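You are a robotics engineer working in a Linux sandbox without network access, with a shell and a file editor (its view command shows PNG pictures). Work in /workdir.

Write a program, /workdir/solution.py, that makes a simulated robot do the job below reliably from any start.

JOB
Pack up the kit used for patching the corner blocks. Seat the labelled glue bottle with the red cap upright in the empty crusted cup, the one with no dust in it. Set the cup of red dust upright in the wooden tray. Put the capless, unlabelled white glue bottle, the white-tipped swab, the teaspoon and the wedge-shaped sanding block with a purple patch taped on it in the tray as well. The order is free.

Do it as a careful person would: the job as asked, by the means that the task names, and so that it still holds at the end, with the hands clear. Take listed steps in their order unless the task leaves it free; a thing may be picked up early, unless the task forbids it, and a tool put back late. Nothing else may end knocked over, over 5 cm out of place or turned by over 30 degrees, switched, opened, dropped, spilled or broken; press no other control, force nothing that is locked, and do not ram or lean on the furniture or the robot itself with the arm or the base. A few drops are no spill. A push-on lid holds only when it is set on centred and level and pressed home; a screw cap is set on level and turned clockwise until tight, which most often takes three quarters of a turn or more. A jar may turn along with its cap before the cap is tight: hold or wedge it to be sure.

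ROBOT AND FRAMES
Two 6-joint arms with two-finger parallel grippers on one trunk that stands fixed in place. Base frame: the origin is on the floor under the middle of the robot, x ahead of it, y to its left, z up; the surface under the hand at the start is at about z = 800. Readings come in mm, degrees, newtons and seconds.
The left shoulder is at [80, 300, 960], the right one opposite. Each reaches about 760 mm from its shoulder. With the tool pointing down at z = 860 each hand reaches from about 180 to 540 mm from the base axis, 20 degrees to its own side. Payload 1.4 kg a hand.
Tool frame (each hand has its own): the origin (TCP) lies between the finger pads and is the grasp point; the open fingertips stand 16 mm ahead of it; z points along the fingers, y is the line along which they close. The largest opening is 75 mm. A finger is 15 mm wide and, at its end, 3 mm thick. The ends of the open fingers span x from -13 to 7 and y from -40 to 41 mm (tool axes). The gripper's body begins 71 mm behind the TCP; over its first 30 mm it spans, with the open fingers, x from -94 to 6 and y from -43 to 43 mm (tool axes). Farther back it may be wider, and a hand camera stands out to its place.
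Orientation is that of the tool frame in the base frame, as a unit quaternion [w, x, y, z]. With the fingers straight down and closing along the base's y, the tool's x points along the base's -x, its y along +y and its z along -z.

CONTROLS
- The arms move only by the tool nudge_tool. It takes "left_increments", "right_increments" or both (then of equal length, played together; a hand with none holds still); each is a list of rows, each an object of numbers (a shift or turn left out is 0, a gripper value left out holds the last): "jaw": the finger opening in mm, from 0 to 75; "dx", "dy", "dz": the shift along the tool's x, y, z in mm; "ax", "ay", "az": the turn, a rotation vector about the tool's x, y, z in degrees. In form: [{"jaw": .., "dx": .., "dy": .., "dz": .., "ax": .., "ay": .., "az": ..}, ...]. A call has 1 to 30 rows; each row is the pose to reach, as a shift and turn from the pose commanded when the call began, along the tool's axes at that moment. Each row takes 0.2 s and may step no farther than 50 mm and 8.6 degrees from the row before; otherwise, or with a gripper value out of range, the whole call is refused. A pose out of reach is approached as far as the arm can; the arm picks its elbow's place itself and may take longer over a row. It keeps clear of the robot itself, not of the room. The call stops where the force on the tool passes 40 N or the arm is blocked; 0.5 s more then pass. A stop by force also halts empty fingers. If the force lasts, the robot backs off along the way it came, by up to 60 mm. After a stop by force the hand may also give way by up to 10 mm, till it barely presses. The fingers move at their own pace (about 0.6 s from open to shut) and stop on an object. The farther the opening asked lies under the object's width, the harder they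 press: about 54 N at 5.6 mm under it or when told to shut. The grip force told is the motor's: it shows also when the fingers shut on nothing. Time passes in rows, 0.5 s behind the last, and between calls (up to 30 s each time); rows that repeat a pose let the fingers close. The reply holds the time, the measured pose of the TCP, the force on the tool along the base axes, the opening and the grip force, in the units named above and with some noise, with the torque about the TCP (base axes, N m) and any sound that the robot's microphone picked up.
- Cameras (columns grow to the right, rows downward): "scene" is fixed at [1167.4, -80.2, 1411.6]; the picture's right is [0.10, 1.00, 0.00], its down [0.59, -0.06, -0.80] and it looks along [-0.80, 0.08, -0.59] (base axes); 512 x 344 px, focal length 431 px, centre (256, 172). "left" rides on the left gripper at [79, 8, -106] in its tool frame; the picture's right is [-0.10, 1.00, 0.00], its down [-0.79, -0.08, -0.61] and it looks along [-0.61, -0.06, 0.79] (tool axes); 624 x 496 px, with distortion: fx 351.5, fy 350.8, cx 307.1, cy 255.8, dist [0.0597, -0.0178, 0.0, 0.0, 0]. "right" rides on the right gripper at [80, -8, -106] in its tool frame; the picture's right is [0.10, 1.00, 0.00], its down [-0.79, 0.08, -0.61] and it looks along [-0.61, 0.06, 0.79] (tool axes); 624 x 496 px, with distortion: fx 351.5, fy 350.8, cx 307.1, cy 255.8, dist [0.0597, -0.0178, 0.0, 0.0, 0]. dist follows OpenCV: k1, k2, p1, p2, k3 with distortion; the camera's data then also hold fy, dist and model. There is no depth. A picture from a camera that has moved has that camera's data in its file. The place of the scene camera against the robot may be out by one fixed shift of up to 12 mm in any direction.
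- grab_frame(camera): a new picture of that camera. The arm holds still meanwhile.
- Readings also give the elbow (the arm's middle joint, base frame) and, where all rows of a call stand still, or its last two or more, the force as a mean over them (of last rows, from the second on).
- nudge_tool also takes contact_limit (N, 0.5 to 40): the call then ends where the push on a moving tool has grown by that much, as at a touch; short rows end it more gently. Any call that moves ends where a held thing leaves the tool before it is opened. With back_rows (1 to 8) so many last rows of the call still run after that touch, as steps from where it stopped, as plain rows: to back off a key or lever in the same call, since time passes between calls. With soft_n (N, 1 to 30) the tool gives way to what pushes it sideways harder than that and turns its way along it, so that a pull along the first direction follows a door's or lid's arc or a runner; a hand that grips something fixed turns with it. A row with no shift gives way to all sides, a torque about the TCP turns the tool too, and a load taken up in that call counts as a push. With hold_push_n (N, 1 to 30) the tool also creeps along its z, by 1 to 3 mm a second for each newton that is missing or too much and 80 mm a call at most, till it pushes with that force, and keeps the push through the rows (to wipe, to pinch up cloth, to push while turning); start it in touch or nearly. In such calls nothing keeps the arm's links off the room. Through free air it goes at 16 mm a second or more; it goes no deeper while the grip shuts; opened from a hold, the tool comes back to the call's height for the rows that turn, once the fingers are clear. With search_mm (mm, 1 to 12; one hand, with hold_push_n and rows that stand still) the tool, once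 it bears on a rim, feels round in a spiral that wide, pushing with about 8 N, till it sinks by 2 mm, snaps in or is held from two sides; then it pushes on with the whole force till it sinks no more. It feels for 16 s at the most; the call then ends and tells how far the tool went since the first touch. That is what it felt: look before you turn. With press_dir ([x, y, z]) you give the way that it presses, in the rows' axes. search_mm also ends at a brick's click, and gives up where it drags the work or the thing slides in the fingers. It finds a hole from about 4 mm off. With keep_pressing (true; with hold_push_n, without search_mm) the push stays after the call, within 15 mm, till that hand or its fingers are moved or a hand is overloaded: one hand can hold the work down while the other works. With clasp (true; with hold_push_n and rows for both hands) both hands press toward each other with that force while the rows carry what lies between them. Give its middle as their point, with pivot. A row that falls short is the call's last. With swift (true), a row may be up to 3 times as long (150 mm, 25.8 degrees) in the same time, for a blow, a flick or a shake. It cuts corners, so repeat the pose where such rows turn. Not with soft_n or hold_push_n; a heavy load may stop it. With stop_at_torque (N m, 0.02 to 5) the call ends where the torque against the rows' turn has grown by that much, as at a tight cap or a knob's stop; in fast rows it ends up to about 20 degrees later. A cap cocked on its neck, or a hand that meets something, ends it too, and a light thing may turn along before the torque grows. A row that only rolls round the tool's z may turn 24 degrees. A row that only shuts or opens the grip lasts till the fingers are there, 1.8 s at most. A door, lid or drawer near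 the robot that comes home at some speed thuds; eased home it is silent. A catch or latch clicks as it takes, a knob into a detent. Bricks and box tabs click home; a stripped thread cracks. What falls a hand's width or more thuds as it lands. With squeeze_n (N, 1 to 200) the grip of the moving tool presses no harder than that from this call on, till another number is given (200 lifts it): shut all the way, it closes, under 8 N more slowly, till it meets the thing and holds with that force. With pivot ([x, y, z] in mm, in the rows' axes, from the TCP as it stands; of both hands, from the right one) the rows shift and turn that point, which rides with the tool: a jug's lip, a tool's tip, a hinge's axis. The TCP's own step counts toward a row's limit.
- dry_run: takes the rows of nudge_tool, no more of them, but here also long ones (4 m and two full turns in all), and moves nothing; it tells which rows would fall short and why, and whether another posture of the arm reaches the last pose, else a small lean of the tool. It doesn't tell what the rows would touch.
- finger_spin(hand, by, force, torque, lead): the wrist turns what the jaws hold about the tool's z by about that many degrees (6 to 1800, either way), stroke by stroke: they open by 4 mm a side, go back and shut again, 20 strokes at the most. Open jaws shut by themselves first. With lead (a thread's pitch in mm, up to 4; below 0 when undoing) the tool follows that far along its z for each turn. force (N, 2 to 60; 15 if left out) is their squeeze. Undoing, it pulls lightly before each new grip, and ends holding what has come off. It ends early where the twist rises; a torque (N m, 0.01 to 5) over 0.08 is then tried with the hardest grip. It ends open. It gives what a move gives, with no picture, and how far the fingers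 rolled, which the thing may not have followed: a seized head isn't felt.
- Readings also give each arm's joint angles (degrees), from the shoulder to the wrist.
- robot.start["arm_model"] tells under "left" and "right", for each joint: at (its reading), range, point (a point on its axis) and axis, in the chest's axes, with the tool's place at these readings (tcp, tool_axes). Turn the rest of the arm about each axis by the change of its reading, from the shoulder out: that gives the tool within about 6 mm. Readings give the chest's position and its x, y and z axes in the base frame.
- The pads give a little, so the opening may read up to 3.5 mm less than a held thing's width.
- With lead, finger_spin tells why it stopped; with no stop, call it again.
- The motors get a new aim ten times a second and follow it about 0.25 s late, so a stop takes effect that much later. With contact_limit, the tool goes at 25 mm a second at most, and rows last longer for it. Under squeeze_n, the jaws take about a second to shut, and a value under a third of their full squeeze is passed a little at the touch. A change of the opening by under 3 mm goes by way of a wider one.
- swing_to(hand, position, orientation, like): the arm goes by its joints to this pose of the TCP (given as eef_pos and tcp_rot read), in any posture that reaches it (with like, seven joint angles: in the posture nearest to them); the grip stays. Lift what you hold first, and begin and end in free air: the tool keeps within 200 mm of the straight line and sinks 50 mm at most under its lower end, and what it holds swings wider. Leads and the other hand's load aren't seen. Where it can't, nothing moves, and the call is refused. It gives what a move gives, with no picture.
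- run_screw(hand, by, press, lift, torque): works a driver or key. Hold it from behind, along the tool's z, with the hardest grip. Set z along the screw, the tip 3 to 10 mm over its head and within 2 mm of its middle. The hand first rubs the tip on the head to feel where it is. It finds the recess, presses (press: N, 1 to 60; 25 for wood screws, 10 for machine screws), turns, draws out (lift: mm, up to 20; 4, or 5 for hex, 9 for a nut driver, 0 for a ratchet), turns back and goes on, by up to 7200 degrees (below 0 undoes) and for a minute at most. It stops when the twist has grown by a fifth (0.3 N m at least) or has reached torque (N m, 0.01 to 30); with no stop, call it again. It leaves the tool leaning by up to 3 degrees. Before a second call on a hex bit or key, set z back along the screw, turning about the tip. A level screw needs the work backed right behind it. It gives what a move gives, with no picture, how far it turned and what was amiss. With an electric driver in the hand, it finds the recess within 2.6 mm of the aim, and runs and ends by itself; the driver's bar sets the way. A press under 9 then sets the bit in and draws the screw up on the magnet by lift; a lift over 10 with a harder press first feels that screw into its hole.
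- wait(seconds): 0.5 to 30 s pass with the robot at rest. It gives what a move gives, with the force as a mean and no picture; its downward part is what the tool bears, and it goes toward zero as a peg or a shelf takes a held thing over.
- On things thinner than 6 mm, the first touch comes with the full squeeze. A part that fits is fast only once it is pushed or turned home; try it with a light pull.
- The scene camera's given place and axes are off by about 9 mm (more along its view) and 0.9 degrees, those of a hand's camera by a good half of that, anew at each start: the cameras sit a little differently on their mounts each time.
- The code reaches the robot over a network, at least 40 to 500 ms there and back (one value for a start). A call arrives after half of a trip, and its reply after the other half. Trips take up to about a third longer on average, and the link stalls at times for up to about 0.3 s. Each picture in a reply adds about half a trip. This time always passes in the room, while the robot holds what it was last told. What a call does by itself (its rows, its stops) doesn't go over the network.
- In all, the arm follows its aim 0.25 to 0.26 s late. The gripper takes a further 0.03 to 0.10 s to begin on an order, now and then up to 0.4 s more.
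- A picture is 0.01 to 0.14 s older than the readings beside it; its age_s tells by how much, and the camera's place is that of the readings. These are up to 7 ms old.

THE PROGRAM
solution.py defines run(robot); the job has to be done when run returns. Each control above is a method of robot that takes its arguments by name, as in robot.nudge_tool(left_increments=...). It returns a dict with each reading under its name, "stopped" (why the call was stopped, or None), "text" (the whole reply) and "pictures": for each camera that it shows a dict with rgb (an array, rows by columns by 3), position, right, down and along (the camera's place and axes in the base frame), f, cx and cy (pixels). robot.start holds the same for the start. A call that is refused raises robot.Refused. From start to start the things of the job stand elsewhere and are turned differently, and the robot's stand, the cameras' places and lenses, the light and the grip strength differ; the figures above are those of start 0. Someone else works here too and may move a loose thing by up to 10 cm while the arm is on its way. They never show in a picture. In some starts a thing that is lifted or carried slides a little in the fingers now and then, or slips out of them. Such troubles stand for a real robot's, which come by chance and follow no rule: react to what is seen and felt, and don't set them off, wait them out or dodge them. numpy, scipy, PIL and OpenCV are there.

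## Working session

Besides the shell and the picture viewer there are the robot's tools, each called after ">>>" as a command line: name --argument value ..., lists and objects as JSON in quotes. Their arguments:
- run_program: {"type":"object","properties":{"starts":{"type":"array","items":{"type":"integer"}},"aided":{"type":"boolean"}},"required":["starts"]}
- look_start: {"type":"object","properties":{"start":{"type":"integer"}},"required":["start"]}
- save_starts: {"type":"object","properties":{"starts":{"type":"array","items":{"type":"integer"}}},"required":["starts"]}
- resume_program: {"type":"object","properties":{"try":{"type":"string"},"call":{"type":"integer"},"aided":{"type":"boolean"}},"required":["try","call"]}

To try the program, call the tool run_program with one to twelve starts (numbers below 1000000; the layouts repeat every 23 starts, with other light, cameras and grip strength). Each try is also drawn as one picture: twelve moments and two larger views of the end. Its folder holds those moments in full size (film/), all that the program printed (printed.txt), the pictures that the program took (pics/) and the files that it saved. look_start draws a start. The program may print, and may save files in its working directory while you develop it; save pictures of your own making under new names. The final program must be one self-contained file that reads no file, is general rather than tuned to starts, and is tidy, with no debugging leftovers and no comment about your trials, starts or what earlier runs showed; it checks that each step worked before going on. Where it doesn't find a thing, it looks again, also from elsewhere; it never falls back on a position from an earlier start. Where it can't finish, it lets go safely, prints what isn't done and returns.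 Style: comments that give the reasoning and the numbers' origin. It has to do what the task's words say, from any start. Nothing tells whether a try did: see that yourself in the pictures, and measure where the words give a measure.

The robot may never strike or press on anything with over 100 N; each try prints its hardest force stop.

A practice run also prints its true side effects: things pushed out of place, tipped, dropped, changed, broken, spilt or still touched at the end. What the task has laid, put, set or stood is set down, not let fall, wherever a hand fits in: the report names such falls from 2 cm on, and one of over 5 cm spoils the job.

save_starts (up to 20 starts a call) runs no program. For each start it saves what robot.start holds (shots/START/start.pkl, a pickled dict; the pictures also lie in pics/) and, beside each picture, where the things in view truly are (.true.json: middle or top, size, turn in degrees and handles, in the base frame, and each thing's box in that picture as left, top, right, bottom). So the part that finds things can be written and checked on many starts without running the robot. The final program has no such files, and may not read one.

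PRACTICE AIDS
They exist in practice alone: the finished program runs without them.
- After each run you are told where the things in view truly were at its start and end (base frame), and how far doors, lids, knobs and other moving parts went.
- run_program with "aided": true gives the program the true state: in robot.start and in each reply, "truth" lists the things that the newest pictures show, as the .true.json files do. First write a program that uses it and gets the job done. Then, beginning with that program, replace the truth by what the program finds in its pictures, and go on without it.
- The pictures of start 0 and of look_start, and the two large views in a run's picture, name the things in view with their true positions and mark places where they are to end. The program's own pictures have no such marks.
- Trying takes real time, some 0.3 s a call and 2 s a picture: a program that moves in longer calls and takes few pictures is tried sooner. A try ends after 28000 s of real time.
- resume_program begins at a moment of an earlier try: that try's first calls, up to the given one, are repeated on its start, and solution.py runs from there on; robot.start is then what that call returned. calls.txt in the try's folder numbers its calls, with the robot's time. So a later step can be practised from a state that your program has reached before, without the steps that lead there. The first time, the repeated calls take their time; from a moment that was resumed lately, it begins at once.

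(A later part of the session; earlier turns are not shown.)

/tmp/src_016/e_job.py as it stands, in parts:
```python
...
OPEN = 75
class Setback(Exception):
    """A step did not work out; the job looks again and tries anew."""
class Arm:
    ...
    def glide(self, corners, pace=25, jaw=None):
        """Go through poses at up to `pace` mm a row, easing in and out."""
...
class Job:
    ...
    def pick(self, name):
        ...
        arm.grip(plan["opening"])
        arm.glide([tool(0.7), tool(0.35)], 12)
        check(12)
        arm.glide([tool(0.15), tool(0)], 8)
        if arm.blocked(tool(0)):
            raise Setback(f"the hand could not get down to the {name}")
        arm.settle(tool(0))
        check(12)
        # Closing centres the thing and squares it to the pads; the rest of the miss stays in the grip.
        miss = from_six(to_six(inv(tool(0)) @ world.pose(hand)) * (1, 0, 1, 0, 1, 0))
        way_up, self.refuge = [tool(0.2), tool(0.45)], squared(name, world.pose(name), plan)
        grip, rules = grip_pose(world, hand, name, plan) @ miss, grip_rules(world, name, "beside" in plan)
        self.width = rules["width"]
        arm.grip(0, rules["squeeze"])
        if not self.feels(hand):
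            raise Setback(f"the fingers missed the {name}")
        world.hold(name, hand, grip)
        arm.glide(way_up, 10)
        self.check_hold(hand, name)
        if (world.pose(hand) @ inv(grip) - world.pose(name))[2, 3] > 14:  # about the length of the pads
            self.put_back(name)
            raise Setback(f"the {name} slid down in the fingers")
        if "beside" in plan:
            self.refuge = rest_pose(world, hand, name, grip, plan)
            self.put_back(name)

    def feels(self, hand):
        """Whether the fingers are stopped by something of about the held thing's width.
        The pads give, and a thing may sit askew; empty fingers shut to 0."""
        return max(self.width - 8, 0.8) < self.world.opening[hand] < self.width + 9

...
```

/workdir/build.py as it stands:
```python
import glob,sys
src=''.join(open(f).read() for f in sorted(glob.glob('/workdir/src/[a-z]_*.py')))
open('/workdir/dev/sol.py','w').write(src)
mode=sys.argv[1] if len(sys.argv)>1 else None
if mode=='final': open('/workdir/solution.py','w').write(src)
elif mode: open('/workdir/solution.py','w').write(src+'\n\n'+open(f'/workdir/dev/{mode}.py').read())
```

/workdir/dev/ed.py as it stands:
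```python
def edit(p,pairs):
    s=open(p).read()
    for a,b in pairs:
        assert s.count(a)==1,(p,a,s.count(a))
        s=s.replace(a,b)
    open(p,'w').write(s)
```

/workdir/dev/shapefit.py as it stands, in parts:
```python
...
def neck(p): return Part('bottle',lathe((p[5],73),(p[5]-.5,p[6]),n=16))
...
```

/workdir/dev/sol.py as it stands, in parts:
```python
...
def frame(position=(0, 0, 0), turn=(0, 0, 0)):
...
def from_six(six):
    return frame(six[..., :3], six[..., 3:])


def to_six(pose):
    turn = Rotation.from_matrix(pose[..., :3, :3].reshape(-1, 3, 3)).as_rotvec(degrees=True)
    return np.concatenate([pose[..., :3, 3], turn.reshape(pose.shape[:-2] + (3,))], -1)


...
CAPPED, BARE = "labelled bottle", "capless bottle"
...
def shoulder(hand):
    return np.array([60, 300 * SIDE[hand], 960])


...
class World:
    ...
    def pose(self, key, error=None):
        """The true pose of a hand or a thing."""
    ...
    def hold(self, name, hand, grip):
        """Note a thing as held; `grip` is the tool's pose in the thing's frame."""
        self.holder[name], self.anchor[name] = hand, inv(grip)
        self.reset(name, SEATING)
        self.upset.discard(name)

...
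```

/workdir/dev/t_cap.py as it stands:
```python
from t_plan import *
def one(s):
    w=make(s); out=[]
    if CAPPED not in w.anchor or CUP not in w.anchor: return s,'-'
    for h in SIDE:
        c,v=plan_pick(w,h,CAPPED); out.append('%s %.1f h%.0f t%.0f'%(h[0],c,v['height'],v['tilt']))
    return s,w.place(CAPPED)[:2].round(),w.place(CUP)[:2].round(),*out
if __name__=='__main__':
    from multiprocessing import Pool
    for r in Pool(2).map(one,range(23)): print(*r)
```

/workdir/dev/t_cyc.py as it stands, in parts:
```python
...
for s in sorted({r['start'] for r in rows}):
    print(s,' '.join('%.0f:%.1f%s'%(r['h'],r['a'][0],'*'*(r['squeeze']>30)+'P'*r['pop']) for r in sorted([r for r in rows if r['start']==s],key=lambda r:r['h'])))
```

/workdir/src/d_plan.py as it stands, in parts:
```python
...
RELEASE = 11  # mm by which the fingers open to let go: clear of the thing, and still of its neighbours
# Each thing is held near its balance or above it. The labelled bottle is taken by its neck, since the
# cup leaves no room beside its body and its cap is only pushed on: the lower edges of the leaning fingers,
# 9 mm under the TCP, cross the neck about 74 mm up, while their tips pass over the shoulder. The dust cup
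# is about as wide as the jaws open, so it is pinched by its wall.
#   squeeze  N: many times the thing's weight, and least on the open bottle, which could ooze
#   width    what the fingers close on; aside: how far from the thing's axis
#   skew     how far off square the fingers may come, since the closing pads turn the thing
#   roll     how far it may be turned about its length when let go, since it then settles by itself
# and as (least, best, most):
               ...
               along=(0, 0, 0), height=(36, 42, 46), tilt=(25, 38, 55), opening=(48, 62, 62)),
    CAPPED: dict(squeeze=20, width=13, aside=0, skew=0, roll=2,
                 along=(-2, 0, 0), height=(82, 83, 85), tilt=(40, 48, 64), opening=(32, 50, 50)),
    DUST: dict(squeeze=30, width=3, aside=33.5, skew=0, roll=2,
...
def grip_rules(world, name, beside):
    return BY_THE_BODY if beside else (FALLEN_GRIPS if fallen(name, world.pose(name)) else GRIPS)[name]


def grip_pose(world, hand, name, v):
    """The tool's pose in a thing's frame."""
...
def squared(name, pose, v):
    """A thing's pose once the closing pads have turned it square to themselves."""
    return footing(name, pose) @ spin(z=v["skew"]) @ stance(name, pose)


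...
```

```bash
cd /workdir && sed -i "s/'\*'\*(r\['squeeze'\]>30)+'P'\*r\['pop'\]/'*'*int(r['squeeze']>30)+'P'*int(r['pop'])/" dev/t_cyc.py && python3 dev/t_cyc.py 029; cat dev/cyc.py; cat dev/dbg.py
```

```text
214
squeeze 20
 op  0.0- 3.0 n=  1 H  70.. 70  h  82.. 82 pops 0 lost 1 slides [] tilt max 0
 op  3.0-11.0 n= 33 H  85..103  h  83..100 pops 0 lost 0 slides [] tilt max 3
 op 11.6-12.3 n= 17 H  81.. 91  h  77.. 99 pops 0 lost 0 slides [] tilt max 4
 op 12.3-13.6 n= 33 H  76.. 83  h  73.. 87 pops 0 lost 0 slides [('13', 11)] tilt max 3
 op 13.6-16.0 n=  9 H  75.. 80  h  74.. 82 pops 0 lost 0 slides [] tilt max 2
 op 16.0-19.0 n=  6 H  72.. 76  h  73.. 78 pops 0 lost 0 slides [('9', 4), ('9', 7)] tilt max 3
 op 19.0-40.0 n=  9 H  72.. 74  h  75.. 77 pops 0 lost 2 slides [('13', 28), ('9', 13), ('9', 9), ('9', 6)] tilt max 1
squeeze 40
 op  3.0-11.0 n= 47 H  85..102  h  84..100 pops 3 lost 2 slides [('19', 30), ('9', 33), ('94', 44)] tilt max 5
 op 11.0-11.6 n=  4 H  88.. 90  h  91.. 94 pops 0 lost 0 slides [] tilt max 1
 op 11.6-12.3 n= 23 H  78.. 87  h  77.. 90 pops 0 lost 0 slides [('13', 4)] tilt max 2
 op 12.3-13.6 n= 25 H  75.. 86  h  73.. 89 pops 0 lost 0 slides [('13', 15)] tilt max 3
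 op 13.6-16.0 n=  3 H  76.. 77  h  74.. 79 pops 0 lost 0 slides [] tilt max 2
 op 16.0-19.0 n=  2 H  74.. 76  h  76.. 78 pops 0 lost 0 slides [] tilt max 1
 op 19.0-40.0 n=  2 H  72.. 74  h  73.. 78 pops 0 lost 0 slides [] tilt max 1
13 74:14.7 74:15.1 74:14.3 74:15.0* 75:19.2 77:12.8 77:13.0* 77:12.7 78:12.7* 78:13.4 79:12.9 79:12.5* 79:12.1 79:12.5* 79:12.8* 80:12.7 81:11.9* 81:11.8* 82:11.9* 82:12.2* 82:0.0 98:10.7 98:10.8* 99:12.0 99:10.8* 99:10.6* 100:10.9
17 73:17.1 73:12.8* 73:17.1 74:13.4* 75:12.5* 76:19.0 77:13.6* 77:14.1 77:14.1 78:16.4 78:13.5 79:13.5 79:13.0* 80:14.8 80:13.0 81:12.9 81:12.4* 81:12.7* 82:13.0* 83:13.1* 83:13.0 85:12.1* 85:12.3* 86:12.4* 87:12.7 87:11.9* 88:11.6* 88:12.0 88:12.0* 89:11.8 90:11.6* 90:11.7 90:11.7* 91:11.2* 91:10.6* 91:10.7 92:11.6 92:11.1* 93:10.6* 93:10.6* 94:11.3* 94:10.6* 95:10.8 95:10.8 95:10.6* 95:10.6* 95:10.8 96:10.8 96:10.8 96:10.6* 97:10.6* 98:10.6* 98:10.6* 98:10.6* 98:10.6* 99:10.7 99:10.7 99:10.8 99:10.8 100:10.6*
19 73:12.7 73:12.7* 75:13.1 75:12.3* 76:12.3 76:12.3 76:12.7 77:12.0* 77:12.2* 77:12.5 77:12.0 77:12.0* 78:12.3* 78:12.3 78:12.2 79:12.0* 80:11.8* 81:11.8* 81:11.8 81:12.0 82:12.0 83:10.4 84:10.3*P 84:10.3* 84:10.8 86:10.6* 86:10.6 87:10.6* 90:10.6* 92:10.6* 93:10.6 93:10.4* 93:10.4 94:10.6* 94:10.6 94:10.4* 95:10.6 95:10.8 97:10.8 97:10.6* 97:10.4* 98:10.6* 99:10.8 99:10.8 99:10.6* 100:10.4* 100:10.6
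80 75:19.3 98:10.6* 98:10.6* 98:10.6*
9 73:21.6* 76:18.9* 76:18.3 76:19.5 76:21.3 76:20.1 76:20.7 76:19.8 77:12.9 77:21.3 78:17.1* 78:20.1* 78:17.4 78:18.9 79:15.6* 81:13.8 81:14.4 82:14.1 82:12.3* 86:12.9 89:12.3* 90:12.0 92:10.5*P 93:11.4* 94:11.7 96:10.5* 96:10.8* 96:11.7 97:10.8* 97:10.8 98:10.8* 98:10.5* 98:10.8 98:10.8* 99:10.8 99:10.5* 100:10.8*
94 74:13.3 74:13.3 74:13.3 74:12.9* 75:13.3 75:13.3 76:13.3 77:13.3 77:12.9* 77:12.9 78:12.2* 78:12.6 79:12.9 79:12.6* 79:12.6 79:12.6* 79:12.6* 80:12.9 80:12.6 81:12.2* 81:12.2* 82:12.2* 82:12.2* 82:12.2 83:11.9* 86:10.5*P 87:11.9 88:12.2 88:11.9* 90:10.8 92:10.5* 93:10.8 95:10.8 98:10.8 98:10.5* 99:10.8 99:10.5* 99:10.5* 100:10.8
# ---- practice only: grip, lift and set down the labelled bottle again and again
import pickle
def run(robot):
    last = {}
    class P:
        Refused, start = robot.Refused, robot.start
        def __getattr__(s, name):
            def f(**k):
                r = getattr(robot, name)(**k)
                for t in r.get("truth") or []: last[t["name"]] = t
                if name == "nudge_tool": last["r"] = r; last["pop"] = last.get("pop") or "pop" in r["text"]
                return r
            return f
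    job = Job(P()); world = job.world; job.survey(); job.find(CAPPED)
    hand, plan = job.choose_grip(CAPPED); arm = job.take(hand); R = np.random.default_rng(int(abs(robot.start["left_eef_pos"][0]) * 1000))
    def tool(share): return backed_off(world.pose(CAPPED) @ grip_pose(world, hand, CAPPED, plan), share * 70, share * 25)
    def B(): return np.array(last["labelled thin-glue bottle"]["centre"]), last["labelled thin-glue bottle"]["tilt"]
    def state(): r = last["r"]; return r[hand + "_opening"], r[hand + "_grip_force"], B()[0][2] - r[hand + "_eef_pos"][2], B()[1], bool(last["pop"])
    arm.travel(tool(1), OPEN); world.look(hand, CAPPED); arm.grip(50); arm.glide([tool(.7), tool(.35)], 12); world.look(hand, CAPPED)
    arm.glide([tool(.15), tool(0)], 8); world.look(hand, CAPPED)
    home = world.pose(CAPPED); off = home[:3, 3] - B()[0]; rec = []; t0 = plan["tilt"]
    SCHEDULE
    try:
        for h, squeeze in todo:
            plan["height"] = h; plan["tilt"] = R.uniform(max(44, t0 - 4), t0 + 3)
            world.stand(CAPPED, frame(B()[0] + off), 1)
            arm.glide([tool(.35)], 12, 50); arm.glide([tool(.15), tool(0)], 8); arm.settle(tool(0))
            at, base = tool(0), world.pose(CAPPED); err = (world.pose(hand) - at)[:3, 3]
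            arm.grip(0, squeeze); a = state(); err2 = (world.pose(hand) - at)[:3, 3]
            row = dict(h=h, squeeze=squeeze, tilt=plan["tilt"], err=err, err2=err2, a=a); rec.append(row)
            if a[0] < 3: arm.grip(50); continue
            arm.glide([tool(.2), tool(.45)], 10); row["b"] = state()
            if last["pop"]: break
            back = frame(home[:3, 3] - base[:3, 3]) @ at
            arm.glide([backed_off(at, 85, 30), shift(y=-70) @ backed_off(at, 85, 70), shift(z=50) @ back], 22); row["c"] = state()
            if last["pop"]: break
            arm.glide([shift(z=12 + a[2] - row["c"][2]) @ back], 10)
            low = shift(z=a[2] - row["c"][2]) @ back
            arm.glide([shift(z=6) @ low, shift(z=-3) @ low], 4); row["d"] = state(); arm.grip(world.opening[hand] + RELEASE); arm.grip(50)
            if last["pop"] or B()[1] > 10: break
    except Setback as e: print(e)
    print(len(rec), "cycles; last:", {k: np.round(v, 1).tolist() for k, v in rec[-1].items()}); pickle.dump(rec, open("cyc.pkl", "wb"))
# ---- development wrapper (not part of the final program)
import pickle, time, traceback
np.set_printoptions(suppress=True, linewidth=200, precision=1)
_LOG, _TXT, _S = [], [], {'n': 0, 'truth': {}, 'view': None, 'clock': 0}
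_AB = {TRAY: 'T', CUP: 'C', DUST: 'D', CAPPED: 'L', BARE: 'B', BLOCK: 'K', SWAB: 'W', SPOON: 'S'}
_NM = {'wooden tray': TRAY, 'bottle cup': CUP, 'red dust cup': DUST, 'labelled thin-glue bottle': CAPPED, 'bare thin-glue bottle': BARE, 'taped sanding block': BLOCK, 'glue swab': SWAB, 'teaspoon': SPOON}
def lean(pose): return np.degrees(np.arccos(np.clip(pose[..., 2, 2], -1, 1)))
def _note(*a): _TXT.append('%3d ' % _S['n'] + ' '.join(str(x) for x in a))
class _Proxy:
    def __init__(s, robot):
        s.r = robot; s.Refused = robot.Refused; s.start = s.clean('start', {}, robot.start)
    def clean(s, name, k, r):
        r = dict(r); l = dict(r); l['pictures'] = {c: {a: b for a, b in p.items() if a != 'rgb'} for c, p in r.get('pictures', {}).items()}
        _LOG.append((name, k, l)); tr = r.pop('truth', None)
        if name in ('grab_frame', 'start'): _S['truth'] = {_NM[t['name']]: t for t in tr or [] if t['name'] in _NM and 'centre' in t and 'size' in t}
        if name == 'grab_frame': _S['rgb'] = r['pictures'][k['camera']]['rgb']
        extra = [x for x in r.get('text', '').split('\n') if not x.startswith(('clock', 'left', 'right', 'chest')) and name == 'nudge_tool']
        if extra or r.get('stopped'): _note('   !!', r.get('stopped'), ' / '.join(extra)[:300])
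        _S['last'] = r if 'clock' in r else _S.get('last'); return r
    def __getattr__(s, name):
        def f(**k):
            _S['n'] += 1; return s.clean(name, k, getattr(s.r, name)(**k))
        return f
def _wrap(owner, name, after):
    f = getattr(owner, name) if owner else globals()[name]
    def g(*a, **k):
        r = f(*a, **k); after(r, *a, **k); return r
    setattr(owner, name, g) if owner else globals().__setitem__(name, g)
def _aim(r, w, view, cam):
    if _S['view'] is not view: _S['view'] = view; _S['pre'] = view.pose.copy()
def _look(sc, w, cam, *a, **k):
    v = _S['view']; d = to_six(inv(_S['pre']) @ w.camera(cam)); out = []
    for n, s in sc.items():
        t = _S['truth'].get(n); e = ''
        if t and n in w.anchor:
            c = apply(w.pose(n), [[0, 0, {TRAY: 25, CUP: 31, DUST: 32, CAPPED: 52, BARE: 52, BLOCK: 18, SWAB: 4, SPOON: 7}[n]]])[0]; e = '/%.0f' % norm(c - t['centre'])
            if n in w.holder: e += '(dz%.0f tilt %.0f vs %s)' % (c[2] - t['centre'][2], lean(w.pose(n)), t['tilt'])
        out.append('%s%s%.2f%s' % (_AB[n], '*' * (n in w.holder), s, e))
    _note('look', cam[0], 'corr %.1f %.1f' % (norm(d[:3]), norm(d[3:])), ' '.join(out))
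    im = _S['rgb'][:, :, ::-1].copy(); w.aim(v, cam)
    for n in w.anchor:
        o = Outline(v, n, w.pose(n), spacing=5)
        for u in v.pixels(o.points, w.pose(n)): cv2.circle(im, (int(u[0] * 16), int(u[1] * 16)), 14, (0, 255, 0) if sc.get(n, 0) > 0 else (0, 0, 255), -1, cv2.LINE_AA, 4)
    cv2.imwrite('o%03d.jpg' % _S['n'], im, [cv2.IMWRITE_JPEG_QUALITY, 85])
def _moved(tag):
    def f(r, arm, goal, *a, **k):
        g = goal[-1] if tag == 'glide' else goal; p = arm.world.pose(arm.hand); L = _S['last']
        _note(' ', tag, arm.hand[0], g[:3, 3].round(), 'err', p[:3, 3] - g[:3, 3], 'lag', (arm.aim - arm.world.joints[arm.hand]), 'Fz', L[arm.hand + '_force'][2], 'op', L[arm.hand + '_opening'])
    return f
def _fmt(v): return ' '.join('%s=%.0f' % (k, x) for k, x in v.items())
_wrap(Arm, 'settle', _moved('settle')); _wrap(World, 'aim', _aim); _wrap(World, 'look', _look); _wrap(Arm, 'glide', _moved('glide'))
_wrap(Arm, 'grip', lambda r, arm, jaw, *a, **k: _note('  grip', round(jaw), "->", arm.world.opening[arm.hand], _S['last'][arm.hand + '_grip_force']))
_wrap(None, 'plan_pick', lambda r, w, h, n, *a, **k: _note('PICK', h[0], n, '%.1f' % r[0], _fmt(r[1])))
_wrap(None, 'plan_rest', lambda r, w, h, n, *a, **k: _note('REST', h[0], n, '%.1f' % r[0], _fmt(r[-1])))
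_wrap(None, 'plan_travel', lambda r, *a, **k: r[0] > 3 and _note('  travel cost %.1f' % r[0]))
_wrap(World, 'stand', lambda r, w, n, *a, **k: _note('  stand', n, w.place(n).round(), [i for i, l in enumerate(STANCES[n]) if l is w.anchor[n]]))
import copy
_SNAP, _snap0 = [], World.snap
def _snap(w, cam):
    _SNAP.append((_S['n'] + 1, cam, copy.deepcopy({k: v for k, v in w.__dict__.items() if k != 'robot'}))); return _snap0(w, cam)
World.snap = _snap
_wrap(World, 'relocate', lambda r, w, n, *a, **k: _note('  RELOCATE', n))
_run, _print = run, print
def print(*a): _note('PRINT', *a); _print(_S['n'], *a)
def run(robot):
    t = time.process_time()
    try: _run(_Proxy(robot))
    except Exception: _note(traceback.format_exc()); _print(traceback.format_exc()[-600:])
    _note('cpu', round(time.process_time() - t), 'clock', _S['last']['clock'])
    open('notes.txt', 'w').write('\n'.join(_TXT) + '\n'); pickle.dump(_LOG, open('log.pkl', 'wb')); pickle.dump(_SNAP, open('snap.pkl', 'wb'))
```

```bash
cd /workdir && cat > /tmp/e1.py <<'EOF'
import sys; sys.path.insert(0,'dev')
from ed import edit
edit('src/d_plan.py',[
("""# Each thing is held near its balance or above it. The labelled bottle is taken by its neck, since the
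# cup leaves no room beside its body and its cap is only pushed on: the lower edges of the leaning fingers,
# 9 mm under the TCP, cross the neck about 74 mm up, while their tips pass over the shoulder. The dust cup
# is about as wide as the jaws open, so it is pinched by its wall.
""","""# Each thing is held near its balance or above it. The labelled bottle is taken by its neck, since the
# cup leaves no room beside its body and its cap is only pushed on: the lower edges of the leaning fingers,
# 9 mm under the TCP, cross the neck where it begins, 71 mm up, while their tips pass over the shoulder.
# The dust cup is about as wide as the jaws open, so it is pinched by its wall.
"""),
("""#   width    what the fingers close on; aside: how far from the thing's axis
""","""#   width    what the fingers close on; aside: how far from the thing's axis
#   neck     the openings that read as the neck (14 mm less the pads' give), not the cap (12 mm) or shoulder
"""),
("""    CAPPED: dict(squeeze=20, width=13, aside=0, skew=0, roll=2,
                 along=(-2, 0, 0), height=(82, 83, 85), tilt=(40, 48, 64), opening=(32, 50, 50)),""",
"""    CAPPED: dict(squeeze=20, width=13, aside=0, skew=0, roll=2, neck=(11.4, 16),
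                 along=(-2, 0, 0), height=(79, 80, 82), tilt=(40, 48, 64), opening=(32, 50, 50)),"""),
])
edit('src/e_job.py',[
("""        # Closing centres the thing and squares it to the pads; the rest of the miss stays in the grip.
        miss = from_six(to_six(inv(tool(0)) @ world.pose(hand)) * (1, 0, 1, 0, 1, 0))
        way_up, self.refuge = [tool(0.2), tool(0.45)], squared(name, world.pose(name), plan)
        grip, rules = grip_pose(world, hand, name, plan) @ miss, grip_rules(world, name, "beside" in plan)
        self.width = rules["width"]
        arm.grip(0, rules["squeeze"])
        if not self.feels(hand):
            raise Setback(f"the fingers missed the {name}")
        world.hold(name, hand, grip)
""","""        way_up, self.refuge = [tool(0.2), tool(0.45)], squared(name, world.pose(name), plan)
        # Closing centres the thing and squares it to the pads; the rest of the miss stays in the grip.
        miss = to_six(inv(tool(0)) @ self.close(hand, name, grip_rules(world, name, "beside" in plan)))
        grip = grip_pose(world, hand, name, plan) @ from_six(miss * (1, 0, 1, 0, 1, 0))
        world.hold(name, hand, grip)
"""),
("""    def feels(self, hand):
""","""    def close(self, hand, name, rules):
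        \"\"\"Shut the fingers on a thing, and give the pose from which they did. A bottle's cap would pull off
        and its shoulder slip, so the hand moves along it, by half the neck's length, till it has the neck.\"\"\"
        world, arm, self.width = self.world, self.arms[hand], rules["width"]
        least, most = rules.get("neck", (0, OPEN))
        for _ in range(4):
            tool = world.pose(hand)
            arm.grip(0, rules["squeeze"])
            opening = world.opening[hand]
            if not self.feels(hand):
                raise Setback(f"the fingers missed the {name}")
            if least < opening < most:
                return tool
            arm.grip(opening + RELEASE)
            arm.glide([frame(world.pose(name)[:3, 2] * (4 if opening > least else -4)) @ world.pose(hand)], 4)
        raise Setback(f"the fingers did not find the neck of the {name}")

    def feels(self, hand):
"""),
])
EOF
python3 /tmp/e1.py && python3 build.py && cd dev && timeout 550 python3 t_cap.py 2>&1 | tail -30 || (cd /workdir && timeout 550 python3 dev/t_cap.py | tail -30)
```

```text
multiprocessing.pool.RemoteTraceback: 
"""
Traceback (most recent call last):
  File "/workdir/dev/t_cap.py", line 3, in one
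    w=make(s); out=[]
  File "/workdir/dev/t_plan.py", line 5, in make
    things=pickle.load(open(f'shots/{s}/fit.pkl','rb'))[0];things={OLD[k]:v for k,v in things.items()}
                       ~~~~^^^^^^^^^^^^^^^^^^^^^^^^^^^
FileNotFoundError: [Errno 2] No such file or directory: 'shots/0/fit.pkl'
"""

The above exception was the direct cause of the following exception:

Traceback (most recent call last):
  File "/workdir/dev/t_cap.py", line 10, in <module>
    for r in Pool(2).map(one,range(23)): print(*r)
             ~~~~~~~~~~~^^^^^^^^^^^^^^^
FileNotFoundError: [Errno 2] No such file or directory: 'shots/0/fit.pkl'
```

```bash
cd /workdir && time timeout 570 python3 dev/t_cap.py 2>&1 | tail -30
```

```text
0 [ 603. -251.] [690. -80.] l 179.9 h79 t64 r 0.2 h80 t55
1 [ 533. -230.] [ 640. -130.] l 1.4 h80 t64 r 0.0 h80 t48
2 [ 589. -285.] [690. -80.] l 271.8 h79 t64 r 0.2 h80 t55
3 [ 626. -174.] [640. -80.] l 32.2 h79 t64 r 0.0 h80 t48
4 [ 554. -262.] [ 640. -130.] l 56.7 h79 t64 r 0.0 h80 t48
5 [ 507. -297.] [590. -80.] l 43.9 h79 t64 r 0.0 h80 t48
6 [ 629. -224.] [ 640. -130.] l 221.3 h82 t64 r 0.0 h80 t48
7 [ 601. -294.] [640. -80.] l 389.6 h79 t64 r 0.0 h80 t49
8 [ 589. -163.] [640. -80.] l 0.9 h80 t63 r 0.0 h80 t49
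9 [ 532. -307.] [590. -80.] l 151.0 h79 t64 r 0.0 h80 t47
10 [ 539. -261.] [590. -80.] l 22.3 h79 t64 r 0.0 h80 t48
11 [ 570. -232.] [640. -80.] l 20.9 h79 t64 r 0.0 h80 t49
12 [ 558. -127.] [640. -30.] l 0.2 h80 t55 r 0.0 h80 t52
13 [ 689. -155.] [690. -80.] l 231.1 h79 t64 r 0.3 h80 t55
14 [561. -74.] [640. -30.] l 0.2 h80 t56 r 0.0 h80 t51
15 [ 589. -171.] [ 690. -130.] l 34.2 h79 t64 r 0.1 h80 t53
16 [ 547. -355.] [ 640. -130.] l 493.4 h79 t64 r 0.0 h80 t48
17 [ 507. -348.] [ 590. -130.] l 262.1 h79 t64 r 0.0 h80 t48
18 [ 605. -203.] [ 690. -130.] l 67.5 h79 t64 r 0.1 h80 t53
19 [ 687. -226.] [ 690. -130.] l 582.5 h79 t64 r 0.1 h80 t53
20 [ 487. -173.] [640. -30.] l 0.2 h80 t55 r 0.0 h80 t51
21 [ 514. -280.] [590. -80.] l 20.1 h79 t64 r 0.0 h80 t48
22 [ 512. -149.] [640. -80.] l 0.4 h80 t59 r 0.0 h80 t49
real	0m20.703s
user	0m37.862s
sys	0m0.924s
```

```bash
cd /workdir && python3 build.py dbg
```

```text
(no output)
```

>>> run_program --starts '[19,94,13,82,9,17,2,18]' --aided true

```text
start 19: the program ran to its end; ended at 396 s after 141 calls; force stops 0; side effects: none; picture: runs/030_start19/film.png
truly, at the start (base frame, mm): labelled thin-glue bottle middle [687.0, -226.0, 852.0], turned 173.0 degrees; bottle cup top [690.0, -132.0, 803.0], turned -90.0 degrees; taped sanding block middle [530.0, 236.0, 818.0], turned 179.0 degrees; wooden tray top [520.0, -30.0, 808.0], turned -92.0 degrees; red dust cup middle [672.0, 158.0, 832.0], turned 118.0 degrees; bare thin-glue bottle middle [503.0, 112.0, 852.0], turned 102.0 degrees; teaspoon middle [527.0, -388.0, 807.0], turned 36.0 degrees; glue swab middle [478.0, -196.0, 804.0], turned -14.0 degrees; nozzle cap middle [687.0, -226.0, 895.0], turned 173.0 degrees; wooden tray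 middle [520.0, -30.0, 825.0], turned -90.0 degrees; bottle cup middle [690.0, -130.0, 831.0], turned -90.0 degrees
truly, at the end (base frame, mm): labelled thin-glue bottle middle [687.0, -132.0, 856.0], turned -178.0 degrees; bottle cup top [690.0, -132.0, 803.0], turned -90.0 degrees; taped sanding block middle [537.0, 11.0, 826.0], turned 95.0 degrees; wooden tray top [520.0, -30.0, 808.0], turned -92.0 degrees; red dust cup middle [548.0, -83.0, 840.0], turned 69.0 degrees; bare thin-glue bottle middle [573.0, 26.0, 860.0], turned 176.0 degrees; teaspoon middle [498.0, -20.0, 815.0], turned 97.0 degrees; glue swab middle [475.0, -31.0, 812.0], turned 96.0 degrees
truly, parts that move: sander lever turns from 0 (shut) to 9 (open) degrees: -0 at the start, -0 to -0 on the way, -0 at the end; sander pad turns from 0 (shut) to 360 (open) degrees: 0 at the start, 0 to 0 on the way, 0 at the end

start 94: the program ran to its end; ended at 442 s after 141 calls; force stops 0; side effects: none; picture: runs/030_start94/film.png
truly, at the start (base frame, mm): labelled thin-glue bottle middle [589.0, -285.0, 852.0], turned 139.0 degrees; taped sanding block middle [708.0, 164.0, 818.0], turned -165.0 degrees; wooden tray top [520.0, 20.0, 808.0], turned -92.0 degrees; red dust cup middle [697.0, 46.0, 832.0], turned -44.0 degrees; bare thin-glue bottle middle [585.0, 259.0, 852.0], turned -126.0 degrees; teaspoon middle [456.0, -331.0, 807.0], turned -180.0 degrees; glue swab middle [545.0, -191.0, 804.0], turned -21.0 degrees; nozzle cap middle [589.0, -285.0, 895.0], turned 139.0 degrees; wooden tray middle [520.0, 20.0, 825.0], turned -90.0 degrees; bottle cup middle [690.0, -80.0, 831.0], turned -90.0 degrees
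truly, at the end (base frame, mm): labelled thin-glue bottle middle [686.0, -83.0, 856.0], turned 158.0 degrees; bottle cup top [690.0, -82.0, 803.0], turned -90.0 degrees; taped sanding block middle [538.0, 59.0, 826.0], turned 99.0 degrees; wooden tray top [520.0, 20.0, 808.0], turned -92.0 degrees; red dust cup middle [554.0, -24.0, 840.0], turned -29.0 degrees; bare thin-glue bottle middle [568.0, 82.0, 860.0], turned -138.0 degrees; teaspoon middle [500.0, 34.0, 815.0], turned -86.0 degrees; glue swab middle [473.0, 20.0, 812.0], turned 96.0 degrees
truly, parts that move: sander lever turns from 0 (shut) to 9 (open) degrees: -0 at the start, -0 to -0 on the way, -0 at the end; sander pad turns from 0 (shut) to 360 (open) degrees: 0 at the start, 0 to 0 on the way, 0 at the end

start 13: the program ran to its end; ended at 431 s after 142 calls; force stops 0; side effects: none; picture: runs/030_start13/film.png
truly, at the start (base frame, mm): labelled thin-glue bottle middle [689.0, -155.0, 852.0], turned 163.0 degrees; bottle cup top [690.0, -82.0, 803.0], turned -90.0 degrees; taped sanding block middle [555.0, 195.0, 818.0], turned 50.0 degrees; wooden tray top [520.0, 20.0, 808.0], turned -92.0 degrees; red dust cup middle [680.0, 97.0, 832.0], turned 78.0 degrees; bare thin-glue bottle middle [530.0, 286.0, 852.0], turned -98.0 degrees; teaspoon middle [492.0, -340.0, 807.0], turned 38.0 degrees; glue swab middle [487.0, -191.0, 804.0], turned -177.0 degrees; wooden tray middle [520.0, 20.0, 825.0], turned -90.0 degrees; nozzle cap middle [689.0, -155.0, 895.0], turned 163.0 degrees; bottle cup middle [690.0, -80.0, 831.0], turned -90.0 degrees
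truly, at the end (base frame, mm): labelled thin-glue bottle middle [684.0, -84.0, 856.0], turned -164.0 degrees; bottle cup top [690.0, -82.0, 803.0], turned -90.0 degrees; taped sanding block middle [543.0, 58.0, 826.0], turned -70.0 degrees; wooden tray top [520.0, 20.0, 808.0], turned -92.0 degrees; red dust cup middle [554.0, -29.0, 840.0], turned 95.0 degrees; bare thin-glue bottle middle [576.0, 85.0, 860.0], turned -64.0 degrees; teaspoon middle [499.0, 32.0, 815.0], turned 96.0 degrees; glue swab middle [473.0, 18.0, 812.0], turned -83.0 degrees
truly, parts that move: sander lever turns from 0 (shut) to 9 (open) degrees: -0 at the start, -0 to -0 on the way, -0 at the end; sander pad turns from 0 (shut) to 360 (open) degrees: 0 at the start, 0 to 0 on the way, 0 at the end

start 82: the program ran to its end; ended at 424 s after 141 calls; force stops 0; side effects: none; picture: runs/030_start82/film.png
truly, at the start (base frame, mm): labelled thin-glue bottle middle [689.0, -155.0, 852.0], turned 163.0 degrees; bottle cup top [690.0, -82.0, 803.0], turned -90.0 degrees; taped sanding block middle [555.0, 195.0, 818.0], turned 50.0 degrees; wooden tray top [520.0, 20.0, 808.0], turned -92.0 degrees; red dust cup middle [680.0, 97.0, 832.0], turned 78.0 degrees; bare thin-glue bottle middle [530.0, 286.0, 852.0], turned -98.0 degrees; teaspoon middle [492.0, -340.0, 807.0], turned 38.0 degrees; glue swab middle [487.0, -191.0, 804.0], turned -177.0 degrees; wooden tray middle [520.0, 20.0, 825.0], turned -90.0 degrees; nozzle cap middle [689.0, -155.0, 895.0], turned 163.0 degrees; bottle cup middle [690.0, -80.0, 831.0], turned -90.0 degrees
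truly, at the end (base frame, mm): labelled thin-glue bottle middle [684.0, -82.0, 856.0], turned -164.0 degrees; bottle cup top [690.0, -82.0, 803.0], turned -90.0 degrees; taped sanding block middle [536.0, 62.0, 826.0], turned -78.0 degrees; wooden tray top [520.0, 20.0, 808.0], turned -92.0 degrees; red dust cup middle [553.0, -24.0, 840.0], turned 93.0 degrees; bare thin-glue bottle middle [571.0, 80.0, 860.0], turned -69.0 degrees; teaspoon middle [497.0, 30.0, 815.0], turned 97.0 degrees; glue swab middle [474.0, 17.0, 812.0], turned -83.0 degrees
truly, parts that move: sander lever turns from 0 (shut) to 9 (open) degrees: -0 at the start, -0 to -0 on the way, -0 at the end; sander pad turns from 0 (shut) to 360 (open) degrees: 0 at the start, 0 to 0 on the way, 0 at the end

start 9: the program ran to its end; ended at 394 s after 144 calls; force stops 0; side effects: none; picture: runs/030_start9/film.png
truly, at the start (base frame, mm): labelled thin-glue bottle middle [532.0, -307.0, 852.0], turned -15.0 degrees; taped sanding block middle [596.0, 300.0, 818.0], turned -165.0 degrees; wooden tray top [420.0, 20.0, 808.0], turned -92.0 degrees; red dust cup middle [613.0, 210.0, 832.0], turned 75.0 degrees; bare thin-glue bottle middle [411.0, 207.0, 852.0], turned -17.0 degrees; teaspoon middle [350.0, -278.0, 807.0], turned 51.0 degrees; glue swab middle [433.0, -292.0, 804.0], turned -82.0 degrees; wooden tray middle [420.0, 20.0, 825.0], turned -90.0 degrees; nozzle cap middle [532.0, -307.0, 895.0], turned -15.0 degrees; corner block middle [738.0, 256.0, 819.0], turned -142.0 degrees; corner block middle [762.0, 289.0, 819.0], turned 171.0 degrees; corner block middle [735.0, 137.0, 822.0], turned 75.0 degrees; sander hose middle [698.0, -581.0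, 821.0]; corner block middle [767.0, 177.0, 826.0], turned 127.0 degrees; corner block middle [798.0, 255.0, 822.0], turned -102.0 degrees; bottle cup middle [590.0, -80.0, 831.0], turned -90.0 degrees
truly, at the end (base frame, mm): labelled thin-glue bottle middle [588.0, -83.0, 856.0], turned 5.0 degrees; bottle cup top [590.0, -82.0, 803.0], turned -90.0 degrees; taped sanding block middle [438.0, 51.0, 826.0], turned 97.0 degrees; wooden tray top [420.0, 20.0, 808.0], turned -92.0 degrees; red dust cup middle [454.0, -34.0, 840.0], turned 76.0 degrees; bare thin-glue bottle middle [471.0, 76.0, 860.0], turned 16.0 degrees; teaspoon middle [395.0, 28.0, 815.0], turned 94.0 degrees; glue swab middle [368.0, 16.0, 812.0], turned 95.0 degrees
truly, parts that move: sander lever turns from 0 (shut) to 9 (open) degrees: -0 at the start, -0 to -0 on the way, -0 at the end; sander pad turns from 0 (shut) to 360 (open) degrees: 0 at the start, 0 to 0 on the way, 0 at the end

start 17: the program ran to its end; ended at 405 s after 139 calls; force stops 0; side effects: none; picture: runs/030_start17/film.png
truly, at the start (base frame, mm): labelled thin-glue bottle middle [507.0, -348.0, 852.0], turned 25.0 degrees; taped sanding block middle [545.0, 275.0, 818.0], turned 120.0 degrees; wooden tray top [420.0, -30.0, 808.0], turned -92.0 degrees; red dust cup middle [584.0, 98.0, 832.0], turned 128.0 degrees; bare thin-glue bottle middle [401.0, 143.0, 852.0], turned 173.0 degrees; teaspoon middle [454.0, -286.0, 807.0], turned 177.0 degrees; glue swab middle [381.0, -192.0, 804.0], turned 16.0 degrees; nozzle cap middle [507.0, -348.0, 895.0], turned 25.0 degrees; wooden tray middle [420.0, -30.0, 825.0], turned -90.0 degrees; corner block middle [738.0, 206.0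, 819.0], turned -142.0 degrees; corner block middle [762.0, 239.0, 819.0], turned 171.0 degrees; sander hose middle [698.0, -631.0, 821.0]; corner block middle [735.0, 87.0, 822.0], turned 75.0 degrees; corner block middle [767.0, 127.0, 826.0], turned 127.0 degrees; corner block middle [798.0, 205.0, 822.0], turned -102.0 degrees
truly, at the end (base frame, mm): labelled thin-glue bottle middle [587.0, -131.0, 856.0], turned 36.0 degrees; taped sanding block middle [431.0, 10.0, 826.0], turned 87.0 degrees; wooden tray top [421.0, -30.0, 808.0], turned -92.0 degrees; red dust cup middle [452.0, -83.0, 840.0], turned 143.0 degrees; bare thin-glue bottle middle [468.0, 25.0, 860.0], turned -159.0 degrees; teaspoon middle [394.0, -23.0, 815.0], turned -86.0 degrees; glue swab middle [367.0, -34.0, 812.0], turned 94.0 degrees
truly, parts that move: sander lever turns from 0 (shut) to 9 (open) degrees: -0 at the start, -0 to -0 on the way, -0 at the end; sander pad turns from 0 (shut) to 360 (open) degrees: 0 at the start, 0 to 0 on the way, 0 at the end

start 2: the program ran to its end; ended at 388 s after 141 calls; force stops 0; side effects: none; picture: runs/030_start2/film.png
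truly, at the start (base frame, mm): labelled thin-glue bottle middle [589.0, -285.0, 852.0], turned 139.0 degrees; bottle cup top [690.0, -82.0, 803.0], turned -90.0 degrees; taped sanding block middle [708.0, 164.0, 818.0], turned -165.0 degrees; wooden tray top [520.0, 20.0, 808.0], turned -92.0 degrees; red dust cup middle [697.0, 46.0, 832.0], turned -44.0 degrees; bare thin-glue bottle middle [585.0, 259.0, 852.0], turned -126.0 degrees; teaspoon middle [456.0, -331.0, 807.0], turned -180.0 degrees; glue swab middle [545.0, -191.0, 804.0], turned -21.0 degrees; nozzle cap middle [589.0, -285.0, 895.0], turned 139.0 degrees; wooden tray middle [520.0, 20.0, 825.0], turned -90.0 degrees; bottle cup middle [690.0, -80.0, 831.0], turned -90.0 degrees
truly, at the end (base frame, mm): labelled thin-glue bottle middle [684.0, -81.0, 856.0], turned 156.0 degrees; bottle cup top [690.0, -82.0, 803.0], turned -90.0 degrees; taped sanding block middle [540.0, 56.0, 826.0], turned 106.0 degrees; wooden tray top [520.0, 20.0, 808.0], turned -92.0 degrees; red dust cup middle [554.0, -34.0, 840.0], turned -84.0 degrees; bare thin-glue bottle middle [571.0, 84.0, 860.0], turned -88.0 degrees; teaspoon middle [502.0, 35.0, 815.0], turned -86.0 degrees; glue swab middle [476.0, 18.0, 812.0], turned 96.0 degrees
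truly, parts that move: sander lever turns from 0 (shut) to 9 (open) degrees: -0 at the start, -0 to -0 on the way, -0 at the end; sander pad turns from 0 (shut) to 360 (open) degrees: 0 at the start, 0 to 0 on the way, 0 at the end

start 18: the program ran to its end; ended at 468 s after 153 calls; force stops 0; side effects: none; picture: runs/030_start18/film.png
truly, at the start (base frame, mm): labelled thin-glue bottle middle [605.0, -203.0, 852.0], turned 132.0 degrees; bottle cup top [690.0, -132.0, 803.0], turned -90.0 degrees; taped sanding block middle [663.0, 156.0, 818.0], turned -44.0 degrees; wooden tray top [520.0, -30.0, 808.0], turned -92.0 degrees; red dust cup middle [715.0, -16.0, 832.0], turned 132.0 degrees; bare thin-glue bottle middle [443.0, 193.0, 852.0], turned -163.0 degrees; teaspoon middle [452.0, -405.0, 807.0], turned 145.0 degrees; glue swab middle [483.0, -199.0, 804.0], turned 166.0 degrees; nozzle cap middle [605.0, -203.0, 895.0], turned 132.0 degrees; wooden tray middle [520.0, -30.0, 825.0], turned -90.0 degrees; bottle cup middle [690.0, -130.0, 831.0], turned -90.0 degrees
truly, at the end (base frame, mm): labelled thin-glue bottle middle [690.0, -129.0, 856.0], turned 134.0 degrees; bottle cup top [690.0, -132.0, 803.0], turned -90.0 degrees; taped sanding block middle [535.0, 10.0, 826.0], turned -75.0 degrees; wooden tray top [520.0, -30.0, 808.0], turned -92.0 degrees; red dust cup middle [554.0, -85.0, 840.0], turned 162.0 degrees; bare thin-glue bottle middle [569.0, 30.0, 860.0], turned -110.0 degrees; teaspoon middle [497.0, -20.0, 815.0], turned -86.0 degrees; glue swab middle [473.0, -32.0, 812.0], turned -83.0 degrees
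truly, parts that move: sander lever turns from 0 (shut) to 9 (open) degrees: -0 at the start, -0 to -0 on the way, -0 at the end; sander pad turns from 0 (shut) to 360 (open) degrees: 0 at the start, 0 to 0 on the way, 0 at the end
32 Setback: the teaspoon is not where it was seen.
```

```bash
cd /workdir && for d in runs/030_*; do echo == $d; awk '/PICK . labelled/{f=1} f&&/grip 0|L\*|PICK|PRINT|REST/{print} /stand labelled/{if(f) exit}' $d/notes.txt | sed -E 's/ lag \[[^]]*\]//; s/ +/ /g' | sed -E 's/(look . corr [0-9.]+ [0-9.]+).*(L\*[^)]*\)).*/\1 \2/' | grep -v REST | cut -c1-110; done
```

```text
== runs/030_start13
 49 PICK r labelled bottle 0.4 along=-0 height=80 tilt=56 opening=47 roll=-0 pitch=-1 turn=0 over=-0 rise=69 r
 58 grip 0 -> 13.3 16.9
 60 look r corr 0.9 0.2 L*0.42/10(dz-1 tilt 1 vs 1)
 62 look r corr 1.4 0.6 L*0.36/11(dz-2 tilt 0 vs 0)
 64 look r corr 0.8 0.2 L*0.00/11(dz-2 tilt 0 vs 0)
== runs/030_start17
 49 PICK r labelled bottle 0.0 along=0 height=80 tilt=47 opening=50 roll=-0 pitch=0 turn=23 over=-1 rise=70 re
 57 grip 0 -> 14.2 16.5
 59 look r corr 0.1 0.0 L*0.45/7(dz0 tilt 1 vs 1)
 61 look r corr 2.7 0.4 L*0.46/7(dz-2 tilt 1 vs 1)
 63 look r corr 0.8 0.2 L*0.36/7(dz-2 tilt 1 vs 0)
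== runs/030_start18
 57 PICK r labelled bottle 0.0 along=-0 height=80 tilt=51 opening=50 roll=-0 pitch=-0 turn=-3 over=0 rise=69 r
 65 grip 0 -> 12.2 19.2
 67 look r corr 0.8 0.3 L*0.47/14(dz1 tilt 3 vs 2)
 69 look r corr 2.1 0.3 L*0.59/15(dz-3 tilt 4 vs 3)
 71 look r corr 0.7 0.1 L*0.54/14(dz-3 tilt 1 vs 6)
== runs/030_start19
 50 PICK r labelled bottle 0.0 along=-0 height=80 tilt=52 opening=50 roll=-0 pitch=-0 turn=-0 over=-0 rise=69 
 58 grip 0 -> 12.0 18.2
 60 look r corr 0.4 0.2 L*0.48/7(dz-1 tilt 3 vs 2)
 62 look r corr 1.6 0.2 L*0.45/7(dz-2 tilt 1 vs 0)
 64 look r corr 0.9 0.1 L*0.36/7(dz-2 tilt 0 vs 1)
== runs/030_start2
 50 PICK r labelled bottle 0.1 along=-0 height=80 tilt=54 opening=50 roll=-0 pitch=-1 turn=1 over=-1 rise=69 r
 58 grip 0 -> 12.7 16.8
 60 look r corr 0.3 0.2 L*0.41/10(dz0 tilt 2 vs 2)
 62 look r corr 2.9 0.5 L*0.39/10(dz-2 tilt 0 vs 0)
 64 look r corr 1.2 0.2 L*0.33/9(dz-1 tilt 0 vs 0)
== runs/030_start82
 49 PICK r labelled bottle 0.4 along=0 height=80 tilt=57 opening=48 roll=0 pitch=-1 turn=1 over=1 rise=70 retr
 57 grip 0 -> 11.8 22.2
 59 look r corr 1.0 0.2 L*0.46/12(dz1 tilt 2 vs 1)
 61 look r corr 1.3 0.6 L*0.37/15(dz-2 tilt 1 vs 2)
 63 look r corr 2.6 0.2 L*0.00/14(dz-1 tilt 0 vs 2)
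== runs/030_start9
 50 PICK r labelled bottle 0.0 along=0 height=80 tilt=48 opening=50 roll=0 pitch=-0 turn=27 over=-1 rise=70 re
 58 grip 0 -> 16.5 11.9
 61 grip 0 -> 13.2 16.6
 63 look r corr 0.4 0.3 L*0.46/3(dz0 tilt 1 vs 1)
 65 look r corr 3.4 0.3 L*0.43/7(dz-2 tilt 1 vs 1)
 67 look r corr 0.9 0.1 L*0.41/7(dz-2 tilt 1 vs 1)
== runs/030_start94
 50 PICK r labelled bottle 0.1 along=-0 height=80 tilt=54 opening=50 roll=0 pitch=-1 turn=0 over=1 rise=69 ret
 58 grip 0 -> 12.6 16.4
 60 look r corr 0.5 0.2 L*0.43/6(dz-1 tilt 1 vs 2)
 62 look r corr 3.0 0.4 L*0.39/8(dz-3 tilt 0 vs 0)
 64 look r corr 0.8 0.3 L*0.00/7(dz-2 tilt 1 vs 0)
```

```bash
cd /workdir && tail -n +1 dev/drop.py | tail -50; ls runs | tail -60 | tr '\n' ' '
```

```text
        t = _S['truth'].get(n); e = ''
        if t and n in w.anchor:
            c = apply(w.pose(n), [[0, 0, {TRAY: 25, CUP: 31, DUST: 32, CAPPED: 52, BARE: 52, BLOCK: 18, SWAB: 4, SPOON: 7}[n]]])[0]; e = '/%.0f' % norm(c - t['centre'])
            if n in w.holder: e += '(dz%.0f tilt %.0f vs %s)' % (c[2] - t['centre'][2], lean(w.pose(n)), t['tilt'])
        out.append('%s%s%.2f%s' % (_AB[n], '*' * (n in w.holder), s, e))
    _note('look', cam[0], 'corr %.1f %.1f' % (norm(d[:3]), norm(d[3:])), ' '.join(out))
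    im = _S['rgb'][:, :, ::-1].copy(); w.aim(v, cam)
    for n in w.anchor:
        o = Outline(v, n, w.pose(n), spacing=5)
        for u in v.pixels(o.points, w.pose(n)): cv2.circle(im, (int(u[0] * 16), int(u[1] * 16)), 14, (0, 255, 0) if sc.get(n, 0) > 0 else (0, 0, 255), -1, cv2.LINE_AA, 4)
    cv2.imwrite('o%03d.jpg' % _S['n'], im, [cv2.IMWRITE_JPEG_QUALITY, 85])
def _moved(tag):
    def f(r, arm, goal, *a, **k):
        g = goal[-1] if tag == 'glide' else goal; p = arm.world.pose(arm.hand); L = _S['last']
        _note(' ', tag, arm.hand[0], g[:3, 3].round(), 'err', p[:3, 3] - g[:3, 3], 'lag', (arm.aim - arm.world.joints[arm.hand]), 'Fz', L[arm.hand + '_force'][2], 'op', L[arm.hand + '_opening'])
    return f
def _fmt(v): return ' '.join('%s=%.0f' % (k, x) for k, x in v.items())
_wrap(Arm, 'settle', _moved('settle')); _wrap(World, 'aim', _aim); _wrap(World, 'look', _look); _wrap(Arm, 'glide', _moved('glide'))
_wrap(Arm, 'grip', lambda r, arm, jaw, *a, **k: _note('  grip', round(jaw), "->", arm.world.opening[arm.hand], _S['last'][arm.hand + '_grip_force']))
_wrap(None, 'plan_pick', lambda r, w, h, n, *a, **k: _note('PICK', h[0], n, '%.1f' % r[0], _fmt(r[1])))
_wrap(None, 'plan_rest', lambda r, w, h, n, *a, **k: _note('REST', h[0], n, '%.1f' % r[0], _fmt(r[-1])))
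_wrap(None, 'plan_travel', lambda r, *a, **k: r[0] > 3 and _note('  travel cost %.1f' % r[0]))
_wrap(World, 'stand', lambda r, w, n, *a, **k: _note('  stand', n, w.place(n).round(), [i for i, l in enumerate(STANCES[n]) if l is w.anchor[n]]))
import copy
_SNAP, _snap0 = [], World.snap
def _snap(w, cam):
    _SNAP.append((_S['n'] + 1, cam, copy.deepcopy({k: v for k, v in w.__dict__.items() if k != 'robot'}))); return _snap0(w, cam)
World.snap = _snap
_wrap(World, 'relocate', lambda r, w, n, *a, **k: _note('  RELOCATE', n))
_run, _print = run, print
def print(*a): _note('PRINT', *a); _print(_S['n'], *a)
def run(robot):
    t = time.process_time()
    try: _run(_Proxy(robot))
    except Exception: _note(traceback.format_exc()); _print(traceback.format_exc()[-600:])
    _note('cpu', round(time.process_time() - t), 'clock', _S['last']['clock'])
    open('notes.txt', 'w').write('\n'.join(_TXT) + '\n'); pickle.dump(_LOG, open('log.pkl', 'wb')); pickle.dump(_SNAP, open('snap.pkl', 'wb'))

# ---- practice only: let things fall on the way, to exercise the recovery
_DROP, _send, _r = {CAPPED: 20, BARE: 20, BLOCK: 30, SPOON: 10, SWAB: 0}, Arm.send, np.random.default_rng(int(time.time()))
def _sab(arm, aims, jaw=None, **k):
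    name = arm.world.held(arm.hand)
    if name in _DROP and len(aims) > 14:
        tilt = _DROP.pop(name); n = int(len(aims) * _r.uniform(0.2, 0.45)); _send(arm, aims[:n], jaw, **k); _note('DROP', name)
        if tilt:
            p = to_polar(arm.hand, arm.world.pose(arm.hand)); p[5] += tilt if p[5] < 45 else 15; p[4] += _r.choice([-1, 1]) * (35 if name == BLOCK else 15); p[2] += 25; p[1] = min(p[1], 470)
            with contextlib.suppress(Setback): arm.glide([from_polar(arm.hand, p)])
        arm.grip(75); arm.grip(75); arm.grip(0); raise Setback('dropped for practice')
    return _send(arm, aims, jaw, **k)
Arm.send = _sab
016_start75 016_start76 016_start77 016_start78 016_start79 016_start80 016_start81 016_start82 016_start87 017_start110 017_start83 017_start84 017_start85 017_start86 017_start88 017_start89 017_start90 017_start91 017_start92 017_start93 017_start94 018_start94 019_start94 020_start94 021_start94 022_start94 023_start13 023_start17 023_start18 023_start19 023_start80 023_start82 023_start9 023_start94 024_start13 025_start9 026_start0 026_start13 026_start15 026_start17 026_start19 026_start82 026_start9 026_start94 027_start19 028_start19 029_start13 029_start17 029_start19 029_start80 029_start9 029_start94 030_start13 030_start17 030_start18 030_start19 030_start2 030_start82 030_start9 030_start94 
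```

```bash
cd /workdir && sed -i 's/^_DROP, _send, _r = {CAPPED: 20, BARE: 20, BLOCK: 30, SPOON: 10, SWAB: 0}/_DROP, _send, _r = {CAPPED: 20, BARE: 20}/' dev/drop.py && python3 build.py drop
```

```text
(no output)
```

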